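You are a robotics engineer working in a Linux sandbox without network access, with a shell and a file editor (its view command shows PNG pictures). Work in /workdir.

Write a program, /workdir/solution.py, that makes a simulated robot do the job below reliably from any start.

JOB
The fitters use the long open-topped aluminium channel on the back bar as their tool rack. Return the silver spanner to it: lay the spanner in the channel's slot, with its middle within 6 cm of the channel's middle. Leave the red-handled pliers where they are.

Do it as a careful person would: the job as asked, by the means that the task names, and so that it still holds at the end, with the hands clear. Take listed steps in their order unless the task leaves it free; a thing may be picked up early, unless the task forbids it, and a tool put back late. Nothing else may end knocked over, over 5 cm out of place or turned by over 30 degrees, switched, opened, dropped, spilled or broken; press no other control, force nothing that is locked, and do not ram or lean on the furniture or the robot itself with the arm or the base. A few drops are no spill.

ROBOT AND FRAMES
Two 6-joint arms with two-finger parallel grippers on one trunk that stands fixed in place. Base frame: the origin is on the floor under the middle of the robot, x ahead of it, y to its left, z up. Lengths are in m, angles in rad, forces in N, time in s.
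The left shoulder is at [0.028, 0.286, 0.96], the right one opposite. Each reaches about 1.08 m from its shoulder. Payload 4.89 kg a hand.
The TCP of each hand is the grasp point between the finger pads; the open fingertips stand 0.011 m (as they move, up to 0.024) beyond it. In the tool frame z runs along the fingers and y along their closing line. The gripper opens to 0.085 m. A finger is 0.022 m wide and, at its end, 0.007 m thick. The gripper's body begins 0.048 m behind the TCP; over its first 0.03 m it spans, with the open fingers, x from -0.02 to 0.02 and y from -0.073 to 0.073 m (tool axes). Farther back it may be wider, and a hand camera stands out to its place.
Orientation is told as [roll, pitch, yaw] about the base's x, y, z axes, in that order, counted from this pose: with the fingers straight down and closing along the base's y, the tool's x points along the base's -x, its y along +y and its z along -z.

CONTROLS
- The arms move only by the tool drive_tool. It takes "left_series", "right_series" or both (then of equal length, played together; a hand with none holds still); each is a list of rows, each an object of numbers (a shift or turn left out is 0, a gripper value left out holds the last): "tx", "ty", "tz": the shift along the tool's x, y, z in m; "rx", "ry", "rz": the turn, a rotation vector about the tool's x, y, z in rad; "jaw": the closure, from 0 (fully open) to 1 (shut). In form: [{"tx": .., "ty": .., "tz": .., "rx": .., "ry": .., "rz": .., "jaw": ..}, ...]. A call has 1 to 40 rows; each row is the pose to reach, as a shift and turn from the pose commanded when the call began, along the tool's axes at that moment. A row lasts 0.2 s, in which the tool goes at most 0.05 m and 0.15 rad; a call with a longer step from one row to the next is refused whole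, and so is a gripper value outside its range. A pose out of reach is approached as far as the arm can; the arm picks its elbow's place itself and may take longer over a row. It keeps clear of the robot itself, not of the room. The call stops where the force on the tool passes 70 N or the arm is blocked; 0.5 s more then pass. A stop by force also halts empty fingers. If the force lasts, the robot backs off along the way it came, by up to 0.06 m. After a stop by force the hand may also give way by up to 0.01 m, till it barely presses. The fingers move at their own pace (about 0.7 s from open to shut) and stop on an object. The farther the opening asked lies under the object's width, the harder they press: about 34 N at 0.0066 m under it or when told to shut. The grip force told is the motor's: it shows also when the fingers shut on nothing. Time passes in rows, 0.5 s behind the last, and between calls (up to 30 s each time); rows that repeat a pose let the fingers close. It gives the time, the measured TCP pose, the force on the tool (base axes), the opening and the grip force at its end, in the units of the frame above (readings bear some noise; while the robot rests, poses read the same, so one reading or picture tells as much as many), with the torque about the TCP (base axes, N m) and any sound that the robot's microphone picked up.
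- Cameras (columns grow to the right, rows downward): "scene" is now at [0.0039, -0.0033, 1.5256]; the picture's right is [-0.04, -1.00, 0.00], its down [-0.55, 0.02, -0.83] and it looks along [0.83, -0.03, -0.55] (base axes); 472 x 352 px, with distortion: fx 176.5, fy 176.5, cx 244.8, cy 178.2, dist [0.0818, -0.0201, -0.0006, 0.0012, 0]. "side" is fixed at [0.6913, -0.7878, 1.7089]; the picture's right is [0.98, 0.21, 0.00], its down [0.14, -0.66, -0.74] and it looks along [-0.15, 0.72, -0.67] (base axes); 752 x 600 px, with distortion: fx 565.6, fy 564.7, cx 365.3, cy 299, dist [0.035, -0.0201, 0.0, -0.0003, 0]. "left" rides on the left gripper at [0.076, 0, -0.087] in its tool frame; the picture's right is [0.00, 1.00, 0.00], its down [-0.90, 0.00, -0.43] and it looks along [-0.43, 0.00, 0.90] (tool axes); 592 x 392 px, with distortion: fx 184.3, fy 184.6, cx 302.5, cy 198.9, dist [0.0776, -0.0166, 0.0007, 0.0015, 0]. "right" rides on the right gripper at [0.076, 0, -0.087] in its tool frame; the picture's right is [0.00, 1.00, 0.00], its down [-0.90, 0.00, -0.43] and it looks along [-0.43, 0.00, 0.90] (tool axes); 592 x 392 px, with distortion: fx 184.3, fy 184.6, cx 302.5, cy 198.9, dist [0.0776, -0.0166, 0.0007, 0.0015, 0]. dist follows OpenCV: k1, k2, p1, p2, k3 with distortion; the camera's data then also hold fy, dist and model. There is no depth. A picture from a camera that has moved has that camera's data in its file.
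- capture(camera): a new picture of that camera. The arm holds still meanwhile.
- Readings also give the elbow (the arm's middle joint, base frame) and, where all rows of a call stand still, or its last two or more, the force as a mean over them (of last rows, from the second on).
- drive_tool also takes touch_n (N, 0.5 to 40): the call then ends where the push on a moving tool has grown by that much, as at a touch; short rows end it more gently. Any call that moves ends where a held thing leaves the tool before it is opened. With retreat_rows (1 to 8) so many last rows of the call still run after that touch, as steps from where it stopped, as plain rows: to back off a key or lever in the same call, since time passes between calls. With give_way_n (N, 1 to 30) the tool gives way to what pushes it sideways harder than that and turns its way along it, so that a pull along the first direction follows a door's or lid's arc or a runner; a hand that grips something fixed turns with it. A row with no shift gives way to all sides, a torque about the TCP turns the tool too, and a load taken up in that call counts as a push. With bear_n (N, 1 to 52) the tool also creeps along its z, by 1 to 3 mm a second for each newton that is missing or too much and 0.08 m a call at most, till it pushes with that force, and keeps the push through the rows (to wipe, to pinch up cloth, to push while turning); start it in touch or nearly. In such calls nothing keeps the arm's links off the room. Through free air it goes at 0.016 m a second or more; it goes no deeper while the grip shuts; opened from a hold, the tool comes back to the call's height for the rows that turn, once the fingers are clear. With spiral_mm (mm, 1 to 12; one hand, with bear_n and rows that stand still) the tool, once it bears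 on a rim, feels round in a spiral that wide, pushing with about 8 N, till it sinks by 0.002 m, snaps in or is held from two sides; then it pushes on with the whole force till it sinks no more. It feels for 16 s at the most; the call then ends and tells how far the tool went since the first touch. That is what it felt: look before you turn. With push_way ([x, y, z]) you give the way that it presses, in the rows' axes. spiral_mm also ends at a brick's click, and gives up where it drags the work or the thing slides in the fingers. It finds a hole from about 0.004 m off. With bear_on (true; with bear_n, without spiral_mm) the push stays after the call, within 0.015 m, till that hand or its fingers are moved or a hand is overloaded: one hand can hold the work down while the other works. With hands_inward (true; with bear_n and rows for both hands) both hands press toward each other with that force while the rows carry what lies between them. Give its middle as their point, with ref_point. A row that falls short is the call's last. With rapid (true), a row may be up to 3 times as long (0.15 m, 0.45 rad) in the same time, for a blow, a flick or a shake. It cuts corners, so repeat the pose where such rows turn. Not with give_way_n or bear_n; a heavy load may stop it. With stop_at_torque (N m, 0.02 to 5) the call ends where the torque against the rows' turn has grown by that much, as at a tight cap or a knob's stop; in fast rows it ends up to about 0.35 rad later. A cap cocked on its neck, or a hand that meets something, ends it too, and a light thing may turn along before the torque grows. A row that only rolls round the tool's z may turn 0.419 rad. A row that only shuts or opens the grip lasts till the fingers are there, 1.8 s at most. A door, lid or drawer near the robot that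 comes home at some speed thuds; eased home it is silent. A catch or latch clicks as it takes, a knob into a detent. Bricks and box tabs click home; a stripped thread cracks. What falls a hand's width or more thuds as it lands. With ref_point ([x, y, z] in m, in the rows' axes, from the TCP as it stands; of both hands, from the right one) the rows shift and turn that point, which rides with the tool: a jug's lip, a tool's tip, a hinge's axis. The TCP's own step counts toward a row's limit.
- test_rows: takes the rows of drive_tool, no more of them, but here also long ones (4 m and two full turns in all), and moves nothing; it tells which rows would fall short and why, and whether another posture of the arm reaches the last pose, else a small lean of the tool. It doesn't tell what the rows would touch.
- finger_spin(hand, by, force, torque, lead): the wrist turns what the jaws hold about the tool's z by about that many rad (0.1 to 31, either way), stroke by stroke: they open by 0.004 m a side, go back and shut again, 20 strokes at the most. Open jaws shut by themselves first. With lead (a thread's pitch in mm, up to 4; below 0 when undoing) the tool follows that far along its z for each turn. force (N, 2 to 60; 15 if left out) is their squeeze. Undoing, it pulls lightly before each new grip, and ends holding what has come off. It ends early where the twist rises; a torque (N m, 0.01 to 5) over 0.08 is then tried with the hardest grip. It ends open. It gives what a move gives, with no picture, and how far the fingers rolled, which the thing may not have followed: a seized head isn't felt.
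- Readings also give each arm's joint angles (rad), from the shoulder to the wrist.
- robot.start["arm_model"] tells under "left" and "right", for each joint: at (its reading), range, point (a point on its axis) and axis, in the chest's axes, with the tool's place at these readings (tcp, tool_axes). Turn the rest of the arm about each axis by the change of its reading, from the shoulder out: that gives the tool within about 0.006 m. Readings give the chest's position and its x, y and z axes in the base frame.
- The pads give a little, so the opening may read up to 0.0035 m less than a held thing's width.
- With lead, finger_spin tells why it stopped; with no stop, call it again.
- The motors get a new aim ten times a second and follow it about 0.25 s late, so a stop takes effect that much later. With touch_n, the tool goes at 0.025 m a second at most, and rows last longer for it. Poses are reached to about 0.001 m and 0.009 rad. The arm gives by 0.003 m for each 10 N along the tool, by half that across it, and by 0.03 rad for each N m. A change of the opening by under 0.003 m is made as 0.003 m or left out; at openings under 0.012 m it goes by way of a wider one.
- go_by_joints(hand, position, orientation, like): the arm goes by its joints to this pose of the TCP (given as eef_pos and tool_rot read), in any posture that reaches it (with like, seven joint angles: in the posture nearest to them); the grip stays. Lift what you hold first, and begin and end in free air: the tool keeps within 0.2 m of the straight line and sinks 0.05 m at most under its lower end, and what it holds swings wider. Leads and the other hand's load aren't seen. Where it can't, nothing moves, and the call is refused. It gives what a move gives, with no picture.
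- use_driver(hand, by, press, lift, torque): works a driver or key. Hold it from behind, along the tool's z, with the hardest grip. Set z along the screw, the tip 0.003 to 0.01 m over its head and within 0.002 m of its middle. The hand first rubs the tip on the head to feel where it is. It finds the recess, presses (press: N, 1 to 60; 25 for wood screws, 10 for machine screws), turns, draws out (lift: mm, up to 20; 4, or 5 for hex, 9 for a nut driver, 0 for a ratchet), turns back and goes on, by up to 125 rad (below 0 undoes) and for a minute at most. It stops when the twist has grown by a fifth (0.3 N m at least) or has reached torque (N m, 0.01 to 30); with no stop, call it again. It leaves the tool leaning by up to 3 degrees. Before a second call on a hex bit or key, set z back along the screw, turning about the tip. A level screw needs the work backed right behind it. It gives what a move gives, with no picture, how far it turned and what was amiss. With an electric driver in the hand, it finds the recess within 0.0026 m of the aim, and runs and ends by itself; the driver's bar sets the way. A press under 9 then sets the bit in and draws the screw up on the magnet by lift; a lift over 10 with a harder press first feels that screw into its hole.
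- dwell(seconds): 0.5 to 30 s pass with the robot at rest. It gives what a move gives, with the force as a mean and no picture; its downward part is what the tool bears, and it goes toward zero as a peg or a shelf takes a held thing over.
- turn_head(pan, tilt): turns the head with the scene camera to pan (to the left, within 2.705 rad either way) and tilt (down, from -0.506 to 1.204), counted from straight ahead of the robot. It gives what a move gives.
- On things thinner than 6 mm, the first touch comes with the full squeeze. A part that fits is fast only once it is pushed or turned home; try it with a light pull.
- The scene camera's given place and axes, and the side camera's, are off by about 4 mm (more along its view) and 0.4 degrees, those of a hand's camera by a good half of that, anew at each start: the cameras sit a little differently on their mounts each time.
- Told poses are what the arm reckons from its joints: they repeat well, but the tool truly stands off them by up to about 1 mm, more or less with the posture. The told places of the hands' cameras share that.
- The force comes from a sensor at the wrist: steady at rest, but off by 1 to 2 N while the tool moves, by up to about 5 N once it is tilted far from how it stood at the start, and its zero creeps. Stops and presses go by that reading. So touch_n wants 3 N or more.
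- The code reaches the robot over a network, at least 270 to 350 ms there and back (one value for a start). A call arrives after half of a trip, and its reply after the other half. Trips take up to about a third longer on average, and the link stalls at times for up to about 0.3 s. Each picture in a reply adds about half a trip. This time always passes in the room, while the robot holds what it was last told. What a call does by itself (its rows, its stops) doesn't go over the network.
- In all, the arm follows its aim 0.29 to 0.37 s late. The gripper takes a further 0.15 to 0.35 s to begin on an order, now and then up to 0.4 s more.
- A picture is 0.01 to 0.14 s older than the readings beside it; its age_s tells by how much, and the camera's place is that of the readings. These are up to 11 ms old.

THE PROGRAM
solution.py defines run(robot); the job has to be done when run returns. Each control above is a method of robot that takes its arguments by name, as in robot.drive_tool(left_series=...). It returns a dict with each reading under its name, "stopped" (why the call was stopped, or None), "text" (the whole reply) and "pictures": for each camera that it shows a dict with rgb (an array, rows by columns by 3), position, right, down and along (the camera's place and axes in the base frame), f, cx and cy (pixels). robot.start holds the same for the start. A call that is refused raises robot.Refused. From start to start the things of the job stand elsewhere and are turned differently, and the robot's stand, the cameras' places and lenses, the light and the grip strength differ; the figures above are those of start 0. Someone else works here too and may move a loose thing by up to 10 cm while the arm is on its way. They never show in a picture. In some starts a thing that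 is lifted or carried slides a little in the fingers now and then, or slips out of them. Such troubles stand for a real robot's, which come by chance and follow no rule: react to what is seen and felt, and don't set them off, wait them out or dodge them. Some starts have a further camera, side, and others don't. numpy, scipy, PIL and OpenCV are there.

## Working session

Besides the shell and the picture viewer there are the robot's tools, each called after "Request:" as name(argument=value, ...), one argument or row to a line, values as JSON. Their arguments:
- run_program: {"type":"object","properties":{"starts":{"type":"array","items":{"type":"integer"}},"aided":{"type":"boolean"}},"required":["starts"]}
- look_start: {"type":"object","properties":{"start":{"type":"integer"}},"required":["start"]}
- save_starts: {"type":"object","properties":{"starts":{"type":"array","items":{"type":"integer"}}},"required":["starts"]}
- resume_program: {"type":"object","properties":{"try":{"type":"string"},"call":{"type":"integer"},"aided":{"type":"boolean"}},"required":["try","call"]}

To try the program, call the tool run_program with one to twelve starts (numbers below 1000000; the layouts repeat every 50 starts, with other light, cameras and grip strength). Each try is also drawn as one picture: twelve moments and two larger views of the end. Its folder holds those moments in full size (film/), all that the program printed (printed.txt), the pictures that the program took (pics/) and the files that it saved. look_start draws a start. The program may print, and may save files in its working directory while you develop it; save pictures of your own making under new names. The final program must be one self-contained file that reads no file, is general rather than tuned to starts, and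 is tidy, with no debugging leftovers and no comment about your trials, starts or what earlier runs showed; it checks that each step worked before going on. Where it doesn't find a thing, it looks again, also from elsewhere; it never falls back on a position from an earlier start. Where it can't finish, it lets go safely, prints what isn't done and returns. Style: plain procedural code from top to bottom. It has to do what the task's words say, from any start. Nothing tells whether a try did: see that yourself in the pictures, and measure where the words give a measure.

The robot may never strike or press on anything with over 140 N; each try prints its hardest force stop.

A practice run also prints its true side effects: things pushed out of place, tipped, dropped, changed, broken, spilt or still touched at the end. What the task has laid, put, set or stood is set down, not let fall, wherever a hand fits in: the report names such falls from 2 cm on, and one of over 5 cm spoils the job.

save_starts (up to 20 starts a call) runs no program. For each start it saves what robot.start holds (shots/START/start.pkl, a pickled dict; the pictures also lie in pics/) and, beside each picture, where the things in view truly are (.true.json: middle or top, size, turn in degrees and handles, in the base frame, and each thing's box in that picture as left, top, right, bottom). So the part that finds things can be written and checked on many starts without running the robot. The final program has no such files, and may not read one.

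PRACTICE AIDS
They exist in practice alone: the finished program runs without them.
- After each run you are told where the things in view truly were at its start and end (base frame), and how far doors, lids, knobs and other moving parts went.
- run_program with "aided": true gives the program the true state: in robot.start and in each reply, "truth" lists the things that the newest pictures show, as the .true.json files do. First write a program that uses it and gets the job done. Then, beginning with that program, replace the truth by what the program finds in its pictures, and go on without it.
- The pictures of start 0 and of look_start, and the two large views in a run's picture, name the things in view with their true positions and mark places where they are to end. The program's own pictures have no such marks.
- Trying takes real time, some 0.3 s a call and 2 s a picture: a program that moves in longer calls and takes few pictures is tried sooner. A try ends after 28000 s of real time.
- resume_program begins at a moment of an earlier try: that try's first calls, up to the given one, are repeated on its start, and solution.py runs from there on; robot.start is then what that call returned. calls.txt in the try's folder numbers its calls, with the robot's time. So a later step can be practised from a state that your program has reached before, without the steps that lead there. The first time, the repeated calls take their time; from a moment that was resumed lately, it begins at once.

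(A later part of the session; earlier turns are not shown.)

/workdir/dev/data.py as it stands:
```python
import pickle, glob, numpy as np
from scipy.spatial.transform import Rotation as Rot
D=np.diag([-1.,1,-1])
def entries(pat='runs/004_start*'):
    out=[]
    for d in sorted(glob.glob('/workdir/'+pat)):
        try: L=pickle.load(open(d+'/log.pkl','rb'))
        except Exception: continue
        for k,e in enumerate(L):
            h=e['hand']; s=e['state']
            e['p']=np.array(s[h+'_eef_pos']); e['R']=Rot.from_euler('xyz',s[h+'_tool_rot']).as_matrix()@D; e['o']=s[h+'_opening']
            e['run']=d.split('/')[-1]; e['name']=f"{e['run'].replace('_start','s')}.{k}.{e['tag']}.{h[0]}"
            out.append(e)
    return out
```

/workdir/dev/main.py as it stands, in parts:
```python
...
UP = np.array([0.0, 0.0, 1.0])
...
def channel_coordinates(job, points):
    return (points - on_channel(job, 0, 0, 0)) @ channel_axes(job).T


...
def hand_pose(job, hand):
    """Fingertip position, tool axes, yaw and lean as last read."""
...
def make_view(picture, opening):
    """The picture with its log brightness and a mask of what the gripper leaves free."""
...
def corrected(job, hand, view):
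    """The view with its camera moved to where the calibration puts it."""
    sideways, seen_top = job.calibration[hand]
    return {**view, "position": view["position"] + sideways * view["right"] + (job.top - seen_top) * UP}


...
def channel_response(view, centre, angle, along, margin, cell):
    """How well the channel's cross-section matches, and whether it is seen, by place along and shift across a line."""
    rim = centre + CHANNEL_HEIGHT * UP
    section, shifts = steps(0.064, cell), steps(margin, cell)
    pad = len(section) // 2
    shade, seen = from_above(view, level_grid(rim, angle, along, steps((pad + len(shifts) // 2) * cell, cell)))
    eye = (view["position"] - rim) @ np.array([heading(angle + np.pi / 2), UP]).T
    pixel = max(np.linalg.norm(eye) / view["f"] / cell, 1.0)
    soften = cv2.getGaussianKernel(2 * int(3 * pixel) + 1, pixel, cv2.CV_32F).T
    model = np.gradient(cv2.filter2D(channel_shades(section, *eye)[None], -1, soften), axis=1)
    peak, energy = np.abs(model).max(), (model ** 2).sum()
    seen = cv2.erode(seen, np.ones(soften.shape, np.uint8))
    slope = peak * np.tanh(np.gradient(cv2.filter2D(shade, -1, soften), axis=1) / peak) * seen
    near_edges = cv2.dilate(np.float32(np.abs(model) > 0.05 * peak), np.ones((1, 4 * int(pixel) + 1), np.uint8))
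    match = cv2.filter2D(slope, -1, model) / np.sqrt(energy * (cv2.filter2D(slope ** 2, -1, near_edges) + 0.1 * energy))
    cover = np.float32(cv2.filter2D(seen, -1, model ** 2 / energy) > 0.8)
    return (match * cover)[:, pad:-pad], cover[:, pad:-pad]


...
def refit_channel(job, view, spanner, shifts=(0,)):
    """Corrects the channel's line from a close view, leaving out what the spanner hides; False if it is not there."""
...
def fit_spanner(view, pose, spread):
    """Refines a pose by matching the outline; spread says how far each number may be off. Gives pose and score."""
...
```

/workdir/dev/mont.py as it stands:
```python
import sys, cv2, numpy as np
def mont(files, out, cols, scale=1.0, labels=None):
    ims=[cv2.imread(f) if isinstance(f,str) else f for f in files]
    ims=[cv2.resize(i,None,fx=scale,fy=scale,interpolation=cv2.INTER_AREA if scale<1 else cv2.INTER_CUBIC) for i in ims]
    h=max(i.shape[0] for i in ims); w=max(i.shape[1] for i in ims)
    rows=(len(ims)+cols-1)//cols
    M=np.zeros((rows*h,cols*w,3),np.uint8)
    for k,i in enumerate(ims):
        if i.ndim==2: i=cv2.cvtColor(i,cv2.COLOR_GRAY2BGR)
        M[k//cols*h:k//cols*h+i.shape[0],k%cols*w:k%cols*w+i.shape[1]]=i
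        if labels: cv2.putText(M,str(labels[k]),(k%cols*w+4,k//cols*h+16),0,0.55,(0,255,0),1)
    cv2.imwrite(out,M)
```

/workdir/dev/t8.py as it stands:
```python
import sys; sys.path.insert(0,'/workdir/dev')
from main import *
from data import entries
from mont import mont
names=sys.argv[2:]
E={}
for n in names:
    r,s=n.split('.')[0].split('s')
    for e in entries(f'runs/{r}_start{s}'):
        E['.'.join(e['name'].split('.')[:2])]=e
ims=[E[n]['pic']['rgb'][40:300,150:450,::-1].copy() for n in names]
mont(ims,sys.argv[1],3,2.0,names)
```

```bash
cd /workdir; grep -n -B12 -A3 "^refit.*False" runs/012_start4/trace.txt | cut -c1-230; tail -n 40 runs/012_start4/trace.txt | cut -c1-200
```

```text
315-move(right, [ 0.6304 -0.0662  1.0162]) -> False | t 401.3 tip [ 0.6304 -0.066   1.0307] open 0.0209 F [0.5, -0.3, 0.9] stopped in row 14 (right hand): the force on the tool changed by as much as
316-PIC 63 right TRUE [0.63, -0.067, 1.034] -79.0 tilt 179
317-set_opening(right, 0) -> None | t 404.0 tip [ 0.6303 -0.066   1.0309] open 0.0136 F [0.7, -0.2, 1.0] 
318-move(right, [ 0.6304 -0.066   1.0667]) -> True | t 405.8 tip [ 0.6306 -0.0661  1.0667] open 0.0136 F [0.1, -0.6, -0.9] 
319-pick_up(right, [ 0.6306 -0.0654  1.0403  4.9092  0.0488  3.1416], 0.0000, 0.0210) -> True 
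320-move(right, [ 0.5774 -0.0701  1.0667], 8.0021, [-0.002  -0.0003 -0.    ]) -> True | t 407.3 tip [ 0.5774 -0.0694  1.066 ] open 0.0136 F [0.3, -0.6, -0.7] 
321-PIC 64 right TRUE [0.577, -0.07, 1.069] -82.0 tilt 179
322-see_held(right) -> [ 0.5754 -0.0683  1.079  -1.4104  0.001  -3.1316] grip [-0.0014  0.0018 -0.013 ][ 1.     -0.0051  0.0021]
323-refit_channel([ 0.5754 -0.0683  1.079  -1.4104  0.001  -3.1316], (0.0000, -0.0200, 0.0200 ..)) -> True [ 0.6767 -0.0557  0.    ] 98.22 top 1.0307
324-move(right, [ 0.6786 -0.0569  1.0667], 7.9923, [-0.0021 -0.0003 -0.    ]) -> True | t 410.2 tip [ 0.6791 -0.0574  1.0667] open 0.0136 F [-0.4, 0.1, -0.3] 
325-PIC 65 right TRUE [0.678, -0.058, 1.069] -83.0 tilt 179
326-see_held(right) -> [ 0.6794 -0.0549  1.0788 -1.4402  0.0001 -3.1396] grip [-0.0024 -0.0005 -0.0122][1.     0.0096 0.0021]
327:refit_channel([ 0.6794 -0.0549  1.0788 -1.4402  0.0001 -3.1396]) -> False [ 0.6767 -0.0557  0.    ] 98.22 top 1.0307
328-slot_misses(right) -> None 
329-lay_in_slot(right) -> None 
330-bare_spot() -> [ 0.5211 -0.0277  1.0307] 
--
345-move(right, [ 0.5207 -0.0304  1.0167]) -> False | t 433.1 tip [ 0.5211 -0.0303  1.0302] open 0.0293 F [-0.2, -0.2, 1.2] stopped in row 14 (right hand): the force on the tool changed by as much as
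346-PIC 68 right TRUE [0.52, -0.031, 1.034] -82.0 tilt 179
347-set_opening(right, 0) -> None | t 435.7 tip [ 0.5212 -0.0302  1.0307] open 0.0136 F [0.7, -0.2, 2.5] 
348-move(right, [ 0.5211 -0.0303  1.0662]) -> True | t 437.4 tip [ 0.5207 -0.0303  1.0658] open 0.0136 F [-0.2, 0.1, -1.0] 
349-pick_up(right, [ 0.5209 -0.0299  1.0394  4.8518  0.0565  3.1416], 0.0000, 0.0290) -> True 
350-move(right, [ 0.5784 -0.0698  1.0662], 8.0016, [-0.003  -0.0004 -0.    ]) -> True | t 439.0 tip [ 0.5784 -0.0696  1.066 ] open 0.0136 F [-0.4, 0.2, -0.7] 
351-PIC 69 right TRUE [0.578, -0.073, 1.067] -82.0 tilt 179
352-see_held(right) -> [ 0.577  -0.0707  1.0765 -1.4241  0.     -3.1336] grip [ 0.0008  0.0015 -0.0105][1.     0.0015 0.003 ]
353-refit_channel([ 0.577  -0.0707  1.0765 -1.4241  0.     -3.1336], (0.0000, -0.0200, 0.0200 ..)) -> True [ 0.6767 -0.0557  0.    ] 98.22 top 1.0302
354-move(right, [ 0.6781 -0.0547  1.0662], 7.9989, [-0.003  -0.0004 -0.    ]) -> True | t 441.9 tip [ 0.6784 -0.054   1.0658] open 0.0136 F [-0.1, 0.3, -0.3] 
355-PIC 70 right TRUE [0.678, -0.057, 1.067] -82.0 tilt 180
356-see_held(right) -> [ 0.6785 -0.0536  1.0753 -1.4307  0.002   3.1386] grip [-0.0004 -0.0001 -0.0095][1.     0.0091 0.0031]
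357:refit_channel([ 0.6785 -0.0536  1.0753 -1.4307  0.002   3.1386]) -> False [ 0.6767 -0.0557  0.    ] 98.22 top 1.0302
358-slot_misses(right) -> None 
359-lay_in_slot(right) -> None 
360-bare_spot() -> [ 0.5211 -0.0277  1.0302] 
slot_misses(right) -> [0.0001 0.0007] 
move(right, [ 0.6769 -0.0577  1.0431]) -> False | t 478.7 tip [ 0.6768 -0.0576  1.0488] open 0.0136 F [-0.4, -0.8, 1.4] stopped in row 8 (right hand): the force on the tool changed by as much as 
PIC 77 right TRUE [0.676, -0.059, 1.052] -82.0 tilt 179
see_held(right) -> [ 0.6769 -0.0574  1.0615 -1.4369  0.      3.1386] grip [-0.0002 -0.0001 -0.0127][1.     0.0073 0.003 ]
refit_channel([ 0.6769 -0.0574  1.0615 -1.4369  0.      3.1386]) -> True [ 0.6754 -0.0559  0.    ] 98.15 top 1.0301
slot_misses(right) -> [0.0001 0.0023] 
set_opening(right, 0.0178) -> None | t 481.5 tip [ 0.6767 -0.0576  1.0489] open 0.0177 F [-1.2, -0.6, 0.8] 
move(right, [ 0.6767 -0.0576  1.0661]) -> True | t 483.1 tip [ 0.6765 -0.0573  1.0661] open 0.0177 F [-0.8, 0.1, -0.6] 
lay_in_slot(right) -> None 
move(right, [ 0.6765 -0.0573  1.1171]) -> True | t 485.0 tip [ 0.6766 -0.0576  1.1165] open 0.0177 F [-0.3, 0.1, -0.1] 
move(right, [ 0.52 -0.3   1.25], 0.0000, [ 0.   -0.17  0.  ], 0.0850) -> True | t 489.1 tip [ 0.52   -0.2991  1.2519] open 0.0853 F [-0.3, 0.8, -0.3] 
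move(left, [0.52 0.3  1.25], 0.0000, [ 0.   -0.17  0.  ], 0.0850) -> True | t 491.7 tip [0.5193 0.2998 1.2505] open 0.0847 F [-0.8, -0.2, -0.8] 
PIC 78 right TRUE [0.676, -0.059, 1.037] -83.0 tilt 179
PIC 79 left TRUE [0.676, -0.059, 1.037] -83.0 tilt 179
move(right, [ 0.52 -0.16  1.25], 0.0000, [ 0.   -0.17  0.  ], 0.0850) -> True | t 494.6 tip [ 0.5207 -0.1601  1.2492] open 0.0853 F [-0.5, -0.5, 0.5] 
move(left, [0.52 0.16 1.25], 0.0000, [ 0.   -0.17  0.  ], 0.0850) -> True | t 496.3 tip [0.5196 0.1594 1.2487] open 0.0847 F [-0.3, -0.2, -1.1] 
PIC 80 right TRUE [0.676, -0.059, 1.037] -83.0 tilt 179
PIC 81 left TRUE [0.676, -0.059, 1.037] -83.0 tilt 179
find_channel((., ., . ..), 1.0301) -> ([ 0.6766 -0.0584  1.0301], 1.7150) 
move(left, [0.4    0.58   1.2501], 0.0000) -> True | t 502.5 tip [0.4004 0.5804 1.2492] open 0.0847 F [-1.1, -0.2, -0.6] 
move(right, [ 0.6767 -0.0554  1.1171], 1.7024) -> True | t 506.6 tip [ 0.6766 -0.0562  1.1168] open 0.0853 F [-0.5, -0.2, 0.8] 
PIC 82 right TRUE [0.676, -0.059, 1.037] -83.0 tilt 179
find_spanner([ 0.6767 -0.0554  1.0782 -1.4392  0.      3.1376], 0.1500, (0.0040, 0.0160, 0.0280)) -> (([ 0.6769 -0.0569  1.0498  4.8483 -0.0327  3.1416], 0.6248), ([ 0.6767 -0.0566  1.0464  4.8488  0.
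refit_channel([ 0.6769 -0.0569  1.0498  4.8483 -0.0327  3.1416], (0, -0.0200, 0.0200)) -> True [ 0.6766 -0.0584  0.    ] 98.26 top 1.0301
inspect([ 0.6767 -0.0554  1.0782 -1.4392  0.      3.1376]) -> [ 0.6769 -0.0569  1.0498  4.8483 -0.0327  3.1416] 
move(right, [ 0.6841 -0.1099  1.1171], 0.1442) -> True | t 512.6 tip [ 0.6842 -0.1106  1.1177] open 0.0 F [0.1, 0.1, 0.0] 
move(right, [ 0.6841 -0.1099  1.0761], 0.1442) -> True | t 514.1 tip [ 0.6841 -0.1094  1.0759] open 0.0 F [0.0, -0.3, 0.3] 
move(right, [ 0.6841 -0.1094  1.0301]) -> False | t 518.1 tip [ 0.684  -0.1093  1.0389] open 0.0 F [-0.2, -0.6, 1.2] stopped in row 16 (right hand): the force on the tool changed by as much as
touch_down(right, -0.0520, 0) -> 0.0088 
move(right, [ 0.684  -0.1093  1.1171]) -> True | t 520.4 tip [ 0.6841 -0.1094  1.1167] open 0.0 F [-0.4, -0.4, -0.2] 
lies_in_slot(right, [ 0.6769 -0.0569  1.0332  4.8483 -0.0327  3.1416]) -> True 
move(right, [ 0.52 -0.3   1.25], 0.0000, [ 0.   -0.17  0.  ], 0.0850) -> True | t 523.0 tip [ 0.5211 -0.2997  1.2504] open 0.0853 F [0.0, -0.4, 0.2] 
move(left, [0.52 0.3  1.25], 0.0000, [ 0.   -0.17  0.  ], 0.0850) -> True | t 525.5 tip [0.5197 0.3001 1.2501] open 0.0847 F [-0.8, -0.2, -0.1] 
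PIC 83 right TRUE [0.676, -0.059, 1.037] -83.0 tilt 179
PIC 84 left TRUE [0.676, -0.059, 1.037] -83.0 tilt 179
move(right, [ 0.52 -0.16  1.25], 0.0000, [ 0.   -0.17  0.  ], 0.0850) -> True | t 528.4 tip [ 0.5198 -0.1602  1.2499] open 0.0853 F [-0.4, -0.5, 0.2] 
move(left, [0.52 0.16 1.25], 0.0000, [ 0.   -0.17  0.  ], 0.0850) -> True | t 530.1 tip [0.52   0.1593 1.2501] open 0.0847 F [-1.0, -0.3, -0.7] 
PIC 85 right TRUE [0.676, -0.059, 1.037] -83.0 tilt 179
PIC 86 left TRUE [0.676, -0.059, 1.037] -83.0 tilt 179
find_channel((., ., . ..), 1.0301) -> ([ 0.6765 -0.0586  1.0301], 1.7155) 
```

```bash
cd /workdir; python3 dev/t8.py view/r.png 012s4.65 012s4.70 012s4.75 012s4.76 012s4.77 012s4.82; sed -n 361,395p runs/012_start4/trace.txt | cut -c1-200
```

```text
move(right, [ 0.521  -0.0281  1.0662], 8.0065, [-0.003  -0.0004 -0.    ]) -> True | t 445.3 tip [ 0.521  -0.0283  1.0667] open 0.0136 F [0.7, 0.3, -0.2] 
move(right, [ 0.521  -0.0283  1.0202]) -> False | t 448.9 tip [ 0.5215 -0.0282  1.0323] open 0.0136 F [0.0, -0.2, 1.1] stopped in row 14 (right hand): the force on the tool changed by as much as
set_opening(right, 0.0290) -> None | t 450.8 tip [ 0.5216 -0.0282  1.0323] open 0.0287 F [-0.3, -0.6, 0.7] 
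let_go(right) -> None 
move(right, [ 0.5216 -0.0282  1.0662]) -> True | t 452.4 tip [ 0.5213 -0.0282  1.0659] open 0.0287 F [0.5, 0.0, -0.2] 
move(right, [ 0.521  -0.0279  1.1172], 1.7100) -> True | t 454.3 tip [ 0.521  -0.0275  1.1175] open 0.0853 F [-0.4, -0.4, -0.3] 
PIC 71 right TRUE [0.521, -0.031, 1.034] -82.0 tilt 179
find_spanner([ 0.521  -0.0279  1.0762 -1.4316  0.0011 -3.1376], 0.1500, (0.0040, 0.0160, 0.0280)) -> (([ 0.5214 -0.0304  1.0393  4.8538  0.055   3.1416], 0.5867), ([ 0.5214 -0.0304  1.0388  4.8545  0.
inspect([ 0.521  -0.0279  1.0762 -1.4316  0.0011 -3.1376]) -> [ 0.5214 -0.0304  1.0393  4.8538  0.055   3.1416] 
lies_in_slot(right, [ 0.5214 -0.0304  1.0393  4.8538  0.055   3.1416]) -> False 
plan_grip([ 0.5214 -0.0304  1.0393  4.8538  0.055   3.1416]) -> (0.0000, 0.0290) 
move(right, [ 0.522  -0.0303  1.0713], 7.9954) -> True | t 459.0 tip [ 0.5217 -0.0303  1.0714] open 0.0293 F [-0.1, -0.2, 0.8] 
PIC 72 right TRUE [0.521, -0.031, 1.034] -82.0 tilt 179
move(right, [ 0.5218 -0.0306  1.0636], 7.9933, [0. 0. 0.]) -> True | t 460.9 tip [ 0.5219 -0.0306  1.0637] open 0.0293 F [-0.4, 0.2, 0.7] 
move(right, [ 0.5219 -0.0306  1.0162]) -> False | t 464.5 tip [ 0.5224 -0.0306  1.0301] open 0.0293 F [0.3, -0.1, 1.4] stopped in row 14 (right hand): the force on the tool changed by as much as
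PIC 73 right TRUE [0.521, -0.031, 1.034] -82.0 tilt 179
set_opening(right, 0) -> None | t 467.3 tip [ 0.522  -0.0303  1.031 ] open 0.0136 F [-0.9, -0.7, 3.0] 
move(right, [ 0.5224 -0.0306  1.0661]) -> True | t 469.0 tip [ 0.5214 -0.0306  1.0647] open 0.0136 F [-0.3, -0.6, -0.9] 
pick_up(right, [ 0.5214 -0.0304  1.0393  4.8538  0.055   3.1416], 0.0000, 0.0290) -> True 
move(right, [ 0.5779 -0.0696  1.0661], 8.0013, [-0.003  -0.0004 -0.    ]) -> True | t 470.6 tip [ 0.5785 -0.0704  1.0662] open 0.0136 F [-0.4, 0.2, -0.4] 
PIC 74 right TRUE [0.578, -0.071, 1.069] -82.0 tilt 179
see_held(right) -> [ 0.5773 -0.0704  1.0796 -1.4165  0.002   3.1396] grip [-0.0002  0.0012 -0.0134][ 0.9999 -0.0131  0.003 ]
refit_channel([ 0.5773 -0.0704  1.0796 -1.4165  0.002   3.1396], (0.0000, -0.0200, 0.0200 ..)) -> True [ 0.6767 -0.0557  0.    ] 98.22 top 1.0301
move(right, [ 0.6779 -0.0558  1.0661], 7.9844, [-0.003  -0.0004 -0.    ]) -> True | t 473.6 tip [ 0.6781 -0.0553  1.0665] open 0.0136 F [-0.6, 0.1, -0.2] 
PIC 75 right TRUE [0.677, -0.056, 1.069] -83.0 tilt 179
see_held(right) -> [ 0.6779 -0.053   1.0781 -1.4462  0.      3.1376] grip [-0.0023 -0.0001 -0.0116][0.9999 0.0096 0.003 ]
refit_channel([ 0.6779 -0.053   1.0781 -1.4462  0.      3.1376]) -> True [ 0.6766 -0.0557  0.    ] 97.50 top 1.0301
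slot_misses(right) -> [0.0005 0.0026] 
move(right, [ 0.6768 -0.058   1.0661], 7.9946, [-0.003  -0.0004 -0.    ]) -> True | t 475.5 tip [ 0.6769 -0.0577  1.0666] open 0.0136 F [0.0, 0.0, -1.3] 
PIC 76 right TRUE [0.676, -0.059, 1.069] -82.0 tilt 179
see_held(right) -> [ 0.677  -0.0548  1.0778 -1.4359  0.      3.1376] grip [-0.0028 -0.0005 -0.0112][1.     0.0063 0.003 ]
refit_channel([ 0.677  -0.0548  1.0778 -1.4359  0.      3.1376]) -> True [ 0.6766 -0.0557  0.    ] 97.50 top 1.0301
slot_misses(right) -> [0.0001 0.0007] 
move(right, [ 0.6769 -0.0577  1.0431]) -> False | t 478.7 tip [ 0.6768 -0.0576  1.0488] open 0.0136 F [-0.4, -0.8, 1.4] stopped in row 8 (right hand): the force on the tool changed by as much as 
PIC 77 right TRUE [0.676, -0.059, 1.052] -82.0 tilt 179
```

View /workdir/view/r.png

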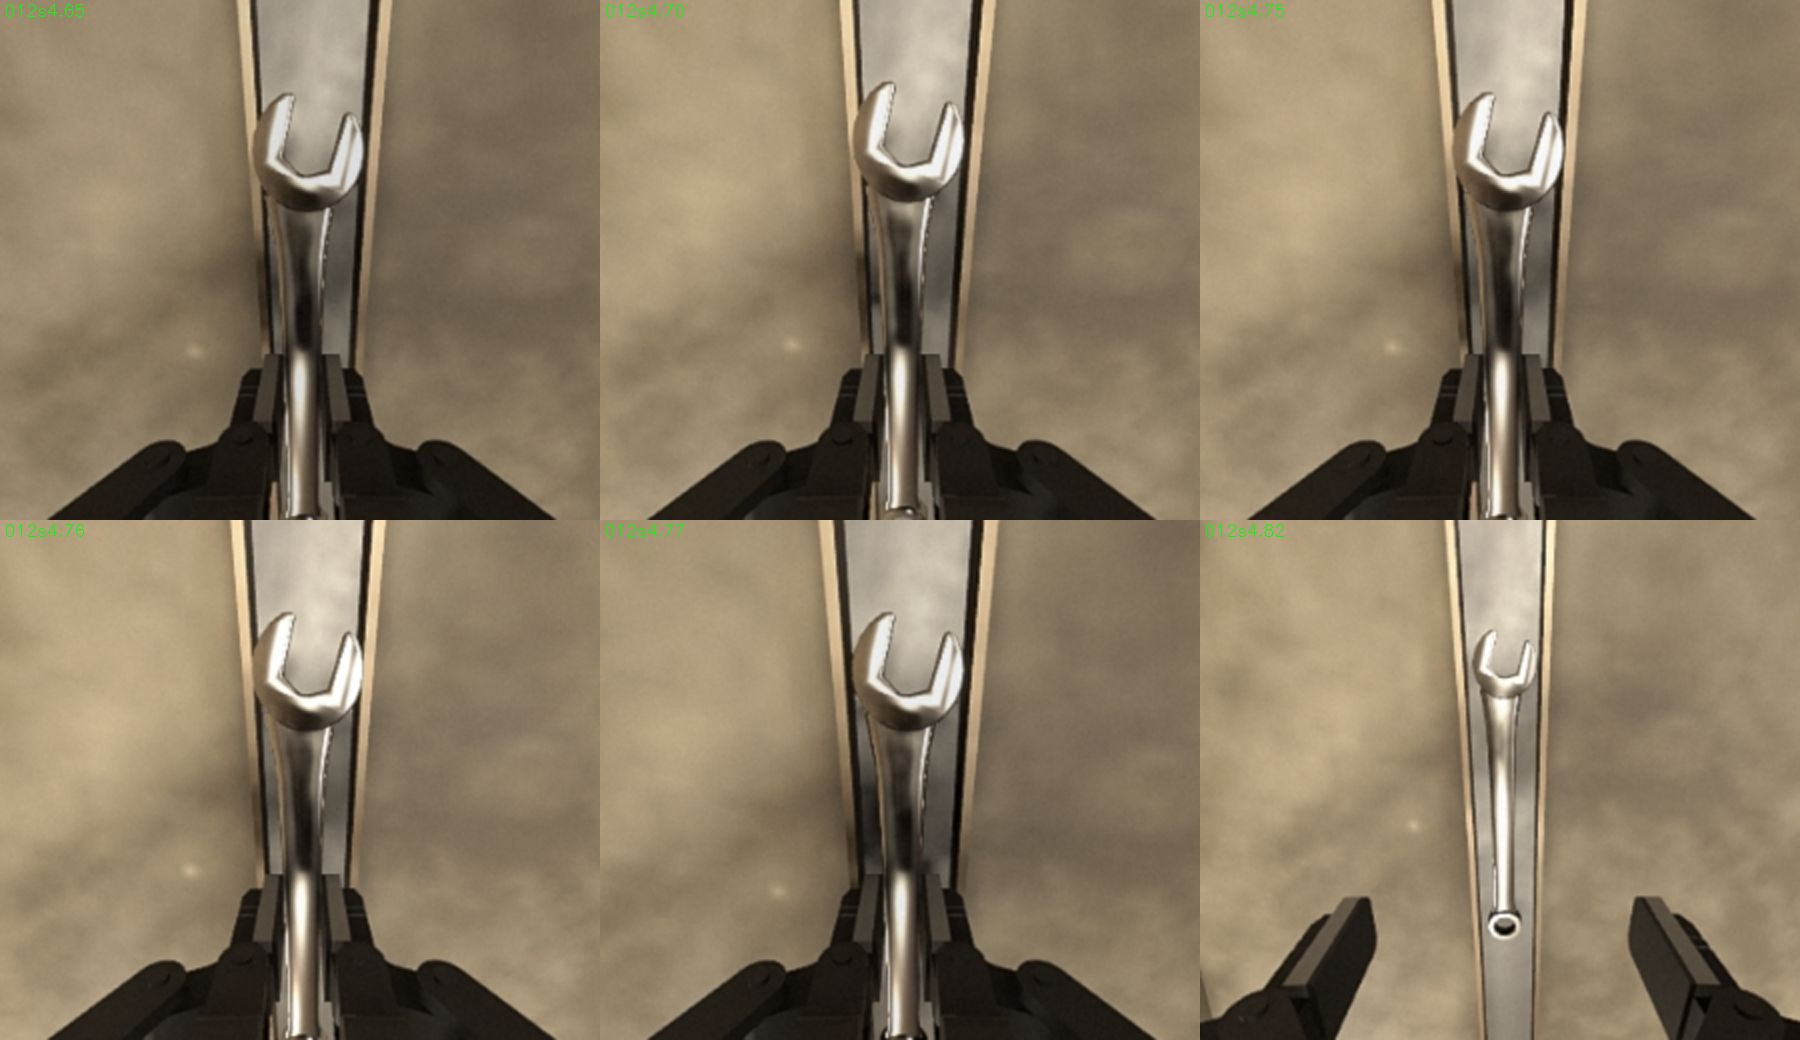

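```bash
cd /workdir; cat > dev/t10.py <<'EOF'
import sys; sys.path.insert(0,'/workdir/dev')
import main
from main import *
from data import entries
import pickle, os, re, glob
from multiprocessing import Pool
np.set_printoptions(precision=4,suppress=True,linewidth=200)
cv2.setNumThreads(1)
def arr(s): return np.array([float(x) for x in s.split()])
def cases(d):
    E=entries(d); L=open('/workdir/'+d+'/trace.txt').read().splitlines()
    mid=ang=None; k=None; out=[]
    for i,l in enumerate(L):
        if l.startswith('PIC'): k=int(l.split()[1])
        if l.startswith('find_channel') and 'None' not in l:
            m=re.search(r'-> \(\[(.*?)\], (.*?)\)',l); mid=arr(m[1])*[1,1,0]; ang=float(m[2])
        if l.startswith('refit_channel'):
            m=re.match(r'refit_channel\(\[(.*?)\](.*?)\) -> (\w+) \[(.*?)\] (\S+)',l)
            kind='slot' if not m[2] else 'lane' if '..' in m[2] else 'inspect'
            out.append((E[k],kind,arr(m[1]),mid.copy(),ang,m[3]))
            mid=arr(m[4]); ang=np.radians(float(m[5]))
    return out
def work(d):
    out=[]
    for e,kind,sp,mid,ang,ok in cases(d):
        h=e['hand']
        job=SimpleNamespace(readings=e['state'],calibration=e['cal'],top=e['top'],middle=mid,angle=ang)
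        view=corrected(job,h,make_view(e['pic'],e['o']))
        rec=[]
        def fc(*a):
            r=FC(*a); rec.append(r); return r
        main.fit_channel=fc
        r=main.refit_channel(job,view,sp)
        c,a,match,cover=rec[0]
        t=e['truth']['aluminium channel']
        err=channel_coordinates(job,np.array(t['centre']))[1]
        out.append((e['name'],kind,r,cover.sum(),match.sum()/max(cover.sum(),1e-3),np.degrees(a),err,hand_pose(job,h).tip[2]-job.top))
    return out
FC=main.fit_channel
if __name__=='__main__':
    ds=[d[9:] for p in sys.argv[1:] for d in sorted(glob.glob('/workdir/runs/'+p))]
    with Pool(2) as P: R=sum(P.map(work,ds),[])
    for kind in ('slot','lane','inspect'):
        S=[r for r in R if r[1]==kind]
        print(kind,len(S),'fail',sum(not r[2] for r in S))
        q=[0,2,10,50,90,98,100]
        for j,n in ((3,'cover'),(4,'match'),(5,'angle'),(6,'err')): print('  ',n,np.percentile([r[j] for r in S],q))
        for r in sorted(S,key=lambda r:r[3])[:6]+sorted(S,key=lambda r:r[4])[:6]: print('     ',r[0],r[2],'%.0f %.2f %.2f %.4f z %.3f'%r[3:])
EOF
time python3 dev/t10.py '009_*' '010_*' '011_*' '012_*'
```

```text
slot 200 fail 2
   cover [ 9. 18. 20. 39. 41. 42. 42.]
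   match [0.5636 0.7127 0.8191 0.8569 0.8865 0.9016 0.9138]
   angle [97.1406 97.8351 98.039  98.315  98.5549 98.7652 99.0246]
   err [-0.0021 -0.0017 -0.001   0.0002  0.0018  0.0026  0.003 ]
      012s4.65.close.r False 9 0.91 98.22 0.0023 z 0.036
      012s4.70.close.r False 9 0.89 98.22 0.0023 z 0.036
      012s16.54.close.r True 16 0.56 97.14 0.0004 z 0.036
      009s57.10.close.r True 18 0.77 98.76 0.0011 z 0.035
      012s4.75.close.r True 18 0.58 97.29 0.0026 z 0.036
      009s57.11.close.r True 19 0.90 98.56 0.0007 z 0.018
      012s16.54.close.r True 16 0.56 97.14 0.0004 z 0.036
      012s4.75.close.r True 18 0.58 97.29 0.0026 z 0.036
      012s4.76.close.r True 19 0.68 97.50 0.0021 z 0.036
      010s15.10.close.l True 19 0.70 98.78 0.0002 z 0.019
      010s15.9.close.l True 22 0.71 98.78 0.0002 z 0.037
      011s57.54.close.r True 19 0.71 99.02 0.0013 z 0.036
lane 42 fail 0
   cover [39.    39.    39.425 41.    41.9   42.    42.   ]
   match [0.8122 0.8194 0.8259 0.8603 0.8704 0.8757 0.879 ]
   angle [97.6807 97.8605 98.0451 98.335  98.5593 98.6838 98.8553]
   err [-0.0016 -0.0016 -0.0011  0.0001  0.0023  0.0027  0.0031]
      009s62.7.close.r True 39 0.87 98.23 -0.0016 z 0.035
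      010s4.7.close.l True 39 0.87 97.68 -0.0006 z 0.035
      011s15.55.close.r True 39 0.87 98.41 0.0022 z 0.036
      011s7.54.close.r True 39 0.86 98.34 0.0001 z 0.036
      010s15.7.close.l True 39 0.82 98.86 -0.0010 z 0.036
      010s3.10.close.r True 40 0.84 98.62 -0.0003 z 0.036
      009s53.29.close.r True 41 0.81 98.50 0.0031 z 0.037
      012s1.70.close.r True 41 0.82 98.49 0.0003 z 0.036
      010s15.7.close.l True 39 0.82 98.86 -0.0010 z 0.036
      009s61.13.close.l True 42 0.82 98.13 -0.0011 z 0.037
      012s1.65.close.r True 40 0.83 98.56 0.0013 z 0.036
      010s1.7.close.r True 41 0.83 98.20 0.0005 z 0.036
inspect 143 fail 0
   cover [46.   49.68 60.2  70.   75.   75.16 76.  ]
   match [0.5183 0.5517 0.6742 0.7964 0.8323 0.8522 0.8662]
   angle [97.84   97.984  98.1606 98.331  98.4826 98.5948 98.78  ]
   err [-0.0021 -0.0017 -0.0014 -0.0001  0.0013  0.0018  0.0021]
      009s61.28.close.r True 46 0.69 98.35 0.0000 z 0.087
      012s1.44.close.r True 46 0.79 98.54 0.0004 z 0.087
      009s57.12.close.r True 48 0.69 98.41 0.0011 z 0.087
      012s1.9.close.r True 50 0.78 98.43 0.0002 z 0.086
      010s13.13.close.r True 54 0.72 98.27 0.0011 z 0.087
      011s6.19.close.r True 56 0.84 98.32 -0.0009 z 0.087
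      012s16.57.close.r True 63 0.52 98.29 -0.0012 z 0.087
      010s15.11.close.l True 64 0.54 98.78 -0.0005 z 0.087
      012s1.73.close.r True 63 0.55 98.35 -0.0001 z 0.087
      010s1.11.close.r True 65 0.55 98.20 0.0003 z 0.086
      009s50.29.close.r True 65 0.56 98.25 -0.0003 z 0.087
      009s51.14.close.r True 65 0.61 97.84 0.0005 z 0.087
real	0m14.884s
user	0m24.316s
sys	0m1.641s
```

```bash
cd /workdir; cat > dev/t11.py <<'EOF'
import sys; sys.path.insert(0,'/workdir/dev')
from t10 import *
def work(d):
    out=[]; done=set()
    for e,kind,sp,mid,ang,ok in cases(d):
        h=e['hand']
        if (kind,h) in done or kind=='inspect': continue
        done.add((kind,h))
        job=SimpleNamespace(readings=e['state'],calibration=e['cal'],top=e['top'],middle=mid,angle=ang)
        view=corrected(job,h,make_view(e['pic'],e['o']))
        corr=job.top-e['cal'][h][1]
        t=e['truth']['spanner']
        pose=sp.copy(); pose[4]=0
        v={**view,'free':np.ones_like(view['free'])}
        p,s=fit_spanner(v,pose,[0.003,0.003,0.006,0.02,0,0])
        best=[]
        dzs=np.arange(-0.014,0.0141,0.002)
        for dz in dzs:
            v={**view,'position':view['position']-dz*UP}
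            rec=[]
            def fc(*a):
                r=FC(*a); rec.append(r); return r
            main.fit_channel=fc
            j2=SimpleNamespace(**vars(job)); main.refit_channel(j2,v,sp-np.r_[0,0,dz,0,0,0])
            best.append(rec[0][2].sum()/max(rec[0][3].sum(),1))
        out.append((e['name'],kind,corr,p[2]-t['centre'][2],dzs[np.argmax(best)],max(best),best[7],job.top))
    return out
if __name__=='__main__':
    ds=[d[9:] for p in sys.argv[1:] for d in sorted(glob.glob('/workdir/runs/'+p))]
    with Pool(2) as P: R=sum(P.map(work,ds),[])
    for r in R:
        if r[1]=='slot': print('%-22s %s corr %+.4f spanner z err %+.4f channel dz %+.3f match %.2f (%.2f) top %.4f'%r)
    for kind in ('slot','lane'):
        A=np.array([r[2:5] for r in R if r[1]==kind])
        print(kind,'corr',A[:,0].mean(),A[:,0].std())
        for k in (1,0.5,0):
            x=A[:,1]-(1-k)*A[:,0]; y=A[:,2]-(1-k)*A[:,0]
            print(k,'spanner %.4f %.4f  channel %.4f %.4f'%(x.mean(),x.std(),y.mean(),y.std()))
EOF
time python3 dev/t11.py '009_*' '010_*' '011_*' '012_*'
```

```text
009s50.26.close.r      slot corr +0.0023 spanner z err +0.0015 channel dz -0.002 match 0.86 (0.85) top 1.0301
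009s51.11.close.r      slot corr +0.0078 spanner z err +0.0027 channel dz +0.000 match 0.87 (0.87) top 1.0303
009s53.30.close.r      slot corr +0.0032 spanner z err +0.0038 channel dz +0.000 match 0.84 (0.84) top 1.0310
009s54.30.close.r      slot corr +0.0043 spanner z err +0.0016 channel dz +0.000 match 0.86 (0.86) top 1.0302
009s55.16.close.l      slot corr +0.0035 spanner z err +0.0030 channel dz +0.000 match 0.85 (0.85) top 1.0306
009s56.18.close.r      slot corr +0.0007 spanner z err +0.0086 channel dz +0.000 match 0.83 (0.83) top 1.0299
009s57.10.close.r      slot corr +0.0019 spanner z err +0.0021 channel dz +0.002 match 0.80 (0.77) top 1.0304
009s58.8.close.l       slot corr +0.0037 spanner z err +0.0014 channel dz -0.002 match 0.82 (0.79) top 1.0303
009s59.11.close.r      slot corr +0.0044 spanner z err +0.0030 channel dz +0.000 match 0.88 (0.88) top 1.0302
009s60.11.close.r      slot corr +0.0015 spanner z err +0.0007 channel dz +0.000 match 0.85 (0.85) top 1.0299
009s61.25.close.r      slot corr +0.0033 spanner z err +0.0031 channel dz +0.000 match 0.82 (0.82) top 1.0301
009s62.8.close.r       slot corr +0.0020 spanner z err +0.0024 channel dz +0.000 match 0.89 (0.89) top 1.0302
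010s0.15.close.r       slot corr +0.0020 spanner z err +0.0042 channel dz +0.000 match 0.89 (0.89) top 1.0313
010s1.8.close.r        slot corr +0.0012 spanner z err +0.0016 channel dz +0.000 match 0.82 (0.82) top 1.0301
010s11.8.close.l       slot corr +0.0002 spanner z err +0.0028 channel dz -0.002 match 0.85 (0.85) top 1.0301
010s13.8.close.r       slot corr +0.0030 spanner z err +0.0046 channel dz +0.002 match 0.89 (0.88) top 1.0304
010s15.8.close.l       slot corr -0.0002 spanner z err +0.0010 channel dz -0.002 match 0.78 (0.73) top 1.0304
010s19.8.close.r       slot corr +0.0017 spanner z err +0.0033 channel dz +0.002 match 0.85 (0.85) top 1.0299
010s3.11.close.r       slot corr -0.0023 spanner z err +0.0024 channel dz +0.002 match 0.82 (0.81) top 1.0301
010s5.12.close.l       slot corr -0.0016 spanner z err +0.0021 channel dz +0.000 match 0.83 (0.83) top 1.0300
010s6.8.close.r        slot corr +0.0061 spanner z err +0.0036 channel dz +0.000 match 0.88 (0.88) top 1.0304
010s8.8.close.r        slot corr +0.0008 spanner z err +0.0014 channel dz -0.002 match 0.87 (0.84) top 1.0300
010s9.8.close.r        slot corr +0.0043 spanner z err +0.0024 channel dz +0.000 match 0.89 (0.89) top 1.0299
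011s1.10.close.r       slot corr +0.0012 spanner z err +0.0018 channel dz +0.000 match 0.83 (0.83) top 1.0300
011s11.7.close.l       slot corr +0.0003 spanner z err +0.0025 channel dz +0.000 match 0.86 (0.86) top 1.0304
011s11.28.close.r      slot corr +0.0002 spanner z err +0.0014 channel dz +0.000 match 0.86 (0.86) top 1.0301
011s12.7.close.r       slot corr +0.0017 spanner z err +0.0028 channel dz +0.000 match 0.86 (0.86) top 1.0302
011s13.7.close.r       slot corr +0.0035 spanner z err +0.0037 channel dz +0.002 match 0.87 (0.86) top 1.0305
011s15.10.close.l      slot corr -0.0003 spanner z err +0.0024 channel dz -0.002 match 0.84 (0.83) top 1.0304
011s15.28.close.r      slot corr +0.0006 spanner z err +0.0028 channel dz +0.002 match 0.87 (0.86) top 1.0292
011s16.7.close.r       slot corr +0.0037 spanner z err +0.0043 channel dz +0.000 match 0.83 (0.83) top 1.0301
011s19.7.close.r       slot corr +0.0019 spanner z err +0.0027 channel dz +0.002 match 0.87 (0.87) top 1.0302
011s57.8.close.r       slot corr +0.0013 spanner z err +0.0004 channel dz +0.000 match 0.85 (0.85) top 1.0304
011s6.7.close.r        slot corr +0.0051 spanner z err +0.0012 channel dz -0.002 match 0.88 (0.86) top 1.0303
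011s62.7.close.r       slot corr +0.0019 spanner z err +0.0025 channel dz +0.000 match 0.87 (0.87) top 1.0302
011s7.10.close.r       slot corr -0.0026 spanner z err +0.0038 channel dz +0.000 match 0.86 (0.86) top 1.0306
011s9.10.close.r       slot corr +0.0040 spanner z err +0.0025 channel dz +0.002 match 0.85 (0.85) top 1.0296
012s1.7.close.r        slot corr +0.0013 spanner z err +0.0014 channel dz +0.000 match 0.83 (0.83) top 1.0300
012s12.7.close.r       slot corr +0.0022 spanner z err +0.0031 channel dz +0.002 match 0.86 (0.85) top 1.0301
012s16.7.close.r       slot corr +0.0028 spanner z err +0.0022 channel dz +0.000 match 0.84 (0.84) top 1.0299
012s4.7.close.l        slot corr +0.0009 spanner z err +0.0040 channel dz +0.000 match 0.88 (0.88) top 1.0303
012s4.24.close.r       slot corr +0.0046 spanner z err +0.0037 channel dz +0.002 match 0.88 (0.86) top 1.0302
slot corr 0.0021001873073046677 0.0020897866296803935
1 spanner 0.0027 0.0014  channel 0.0001 0.0013
0.5 spanner 0.0016 0.0017  channel -0.0009 0.0016
0 spanner 0.0006 0.0024  channel -0.0020 0.0024
lane corr 0.002326346893983296 0.0021955799162353797
1 spanner 0.0033 0.0027  channel 0.0005 0.0015
0.5 spanner 0.0022 0.0029  channel -0.0006 0.0018
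0 spanner 0.0010 0.0035  channel -0.0018 0.0026
real	0m31.351s
user	0m55.924s
sys	0m4.734s
```

```bash
cd /workdir; cp dev/main.py /tmp/main_keep.py; for th in 0.7 0.55; do sed "s/model \*\* 2 \/ energy) > 0.8)/model ** 2 \/ energy) > $th)/" /tmp/main_keep.py > dev/main.py; echo == $th; python3 dev/t10.py '009_*' '010_*' '011_*' '012_*' | grep -v "^      .*z 0.087" | head -40; done; cp /tmp/main_keep.py dev/main.py
```

```text
== 0.7
slot 200 fail 0
   cover [10. 19. 20. 39. 42. 42. 43.]
   match [0.5963 0.7224 0.8193 0.8555 0.8818 0.9006 0.9093]
   angle [97.3554 97.8342 98.03   98.315  98.5545 98.6368 98.78  ]
   err [-0.0021 -0.0017 -0.001   0.0002  0.0015  0.0028  0.0033]
      012s4.70.close.r True 10 0.88 98.22 0.0011 z 0.036
      012s4.65.close.r True 11 0.89 98.22 0.0011 z 0.036
      009s57.11.close.r True 19 0.90 98.48 0.0007 z 0.018
      010s15.10.close.l True 19 0.70 98.78 0.0002 z 0.019
      010s3.13.close.r True 19 0.90 98.62 -0.0011 z 0.018
      010s5.14.close.l True 19 0.84 98.42 0.0000 z 0.018
      012s16.54.close.r True 19 0.60 97.36 0.0001 z 0.036
      012s4.75.close.r True 20 0.63 97.50 0.0022 z 0.036
      010s15.10.close.l True 19 0.70 98.78 0.0002 z 0.019
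      010s15.9.close.l True 23 0.71 98.64 0.0002 z 0.037
      010s15.8.close.l True 23 0.72 98.64 0.0002 z 0.035
      012s4.76.close.r True 20 0.74 97.79 0.0018 z 0.036
lane 42 fail 0
   cover [39.   39.   40.   41.   42.   42.18 43.  ]
   match [0.8172 0.818  0.8269 0.8603 0.8714 0.8783 0.879 ]
   angle [97.8898 97.8982 98.0451 98.3355 98.4909 98.5991 98.6404]
   err [-0.0016 -0.0016 -0.0013  0.0001  0.0023  0.0027  0.0027]
      010s4.7.close.l True 39 0.88 98.18 -0.0010 z 0.035
      011s15.55.close.r True 39 0.87 98.41 0.0022 z 0.036
      011s7.54.close.r True 39 0.86 98.34 0.0001 z 0.036
      009s62.7.close.r True 40 0.86 98.23 -0.0016 z 0.035
      010s0.14.close.r True 40 0.87 98.26 0.0013 z 0.037
      010s15.7.close.l True 40 0.83 98.64 -0.0014 z 0.036
      012s1.70.close.r True 42 0.82 98.35 0.0003 z 0.036
      009s53.29.close.r True 41 0.82 98.36 0.0027 z 0.037
      012s1.65.close.r True 41 0.82 98.56 0.0013 z 0.036
      009s61.13.close.l True 42 0.82 98.13 -0.0011 z 0.037
      010s15.7.close.l True 40 0.83 98.64 -0.0014 z 0.036
      009s53.17.close.r True 41 0.83 98.40 0.0026 z 0.037
inspect 143 fail 0
   cover [46.   54.36 61.   73.   75.   76.   76.  ]
   match [0.5228 0.5508 0.6739 0.7979 0.8316 0.8496 0.8662]
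   angle [97.84   97.984  98.136  98.3232 98.498  98.6116 98.78  ]
   err [-0.0021 -0.0016 -0.0013 -0.0001  0.0011  0.0017  0.002 ]
      012s1.9.close.r True 51 0.77 98.43 -0.0002 z 0.086
== 0.55
slot 200 fail 0
   cover [10. 20. 22. 43. 45. 46. 46.]
   match [0.5872 0.7072 0.8071 0.8422 0.8762 0.8901 0.8976]
   angle [97.4322 97.8351 98.03   98.32   98.5454 98.6202 98.78  ]
   err [-0.0021 -0.0017 -0.0011  0.0002  0.0014  0.0028  0.0033]
      012s4.65.close.r True 10 0.90 98.22 0.0011 z 0.036
      011s15.59.close.r True 19 0.87 98.20 0.0014 z 0.019
      009s56.19.close.r True 20 0.88 97.90 0.0000 z 0.019
      010s13.10.close.r True 20 0.86 98.27 0.0011 z 0.019
      012s4.70.close.r True 20 0.59 97.43 0.0022 z 0.036
      010s1.10.close.r True 21 0.82 98.41 -0.0003 z 0.019
      012s4.70.close.r True 20 0.59 97.43 0.0022 z 0.036
      012s16.54.close.r True 23 0.67 97.79 -0.0007 z 0.036
      010s15.10.close.l True 21 0.69 98.57 -0.0001 z 0.019
      010s15.8.close.l True 24 0.70 98.78 0.0002 z 0.035
      010s15.9.close.l True 24 0.71 98.78 0.0002 z 0.037
      012s4.75.close.r True 23 0.72 98.01 0.0015 z 0.036
lane 42 fail 0
   cover [43.     43.     43.6063 45.     46.     46.     46.    ]
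   match [0.7931 0.8    0.8111 0.8423 0.8561 0.8596 0.8645]
   angle [97.9    97.9504 98.0342 98.3439 98.551  98.6417 98.8553]
   err [-0.0016 -0.0016 -0.0012  0.0003  0.0023  0.0027  0.0031]
      009s62.7.close.r True 43 0.85 98.23 -0.0016 z 0.035
      010s4.7.close.l True 43 0.86 97.97 -0.0010 z 0.035
      011s15.55.close.r True 43 0.84 98.41 0.0022 z 0.036
      011s7.54.close.r True 43 0.84 98.34 0.0001 z 0.036
      010s15.7.close.l True 44 0.80 98.86 -0.0010 z 0.036
      009s56.17.close.r True 44 0.85 97.90 0.0008 z 0.035
      009s53.29.close.r True 45 0.79 98.57 0.0031 z 0.037
      010s15.7.close.l True 44 0.80 98.86 -0.0010 z 0.036
      012s1.70.close.r True 45 0.81 98.49 0.0003 z 0.036
      009s61.13.close.l True 46 0.81 98.20 -0.0011 z 0.037
      009s53.17.close.r True 45 0.81 98.40 0.0026 z 0.037
      012s16.53.close.r True 45 0.81 98.00 -0.0003 z 0.036
inspect 143 fail 0
   cover [50.   60.84 66.   74.   75.   76.   77.  ]
   match [0.5228 0.5451 0.6691 0.7914 0.8242 0.8383 0.8533]
   angle [97.84   97.984  98.136  98.33   98.4826 98.5959 98.78  ]
   err [-0.0018 -0.0016 -0.0013 -0.0001  0.0011  0.0017  0.002 ]
      012s1.9.close.r True 54 0.76 98.43 0.0002 z 0.086
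```

```bash
cd /workdir; cat > dev/t12.py <<'EOF'
import sys; sys.path.insert(0,'/workdir/dev')
from t10 import *
from mont import mont
ims=[];labs=[]
for d,ks in (('runs/012_start4',(65,70,77)),('runs/010_start15',(8,10)),('runs/012_start16',(54,))):
  for e,kind,sp,mid,ang,ok in cases(d):
    if int(e['name'].split('.')[1]) not in ks: continue
    h=e['hand']
    job=SimpleNamespace(readings=e['state'],calibration=e['cal'],top=e['top'],middle=mid,angle=ang)
    view=corrected(job,h,make_view(e['pic'],e['o']))
    rec=[]
    def fc(*a):
        rec.append(a[0]); return FC(*a)
    main.fit_channel=fc
    main.refit_channel(job,view,sp)
    im=e['pic']['rgb'][:,:,::-1].copy(); im[rec[0]['free']<0.5,2]=255
    ims.append(im); labs.append(e['name'])
mont(ims,'view/r.png',3,1.0,labs)
EOF
python3 dev/t12.py
```

```text
(no output)
```

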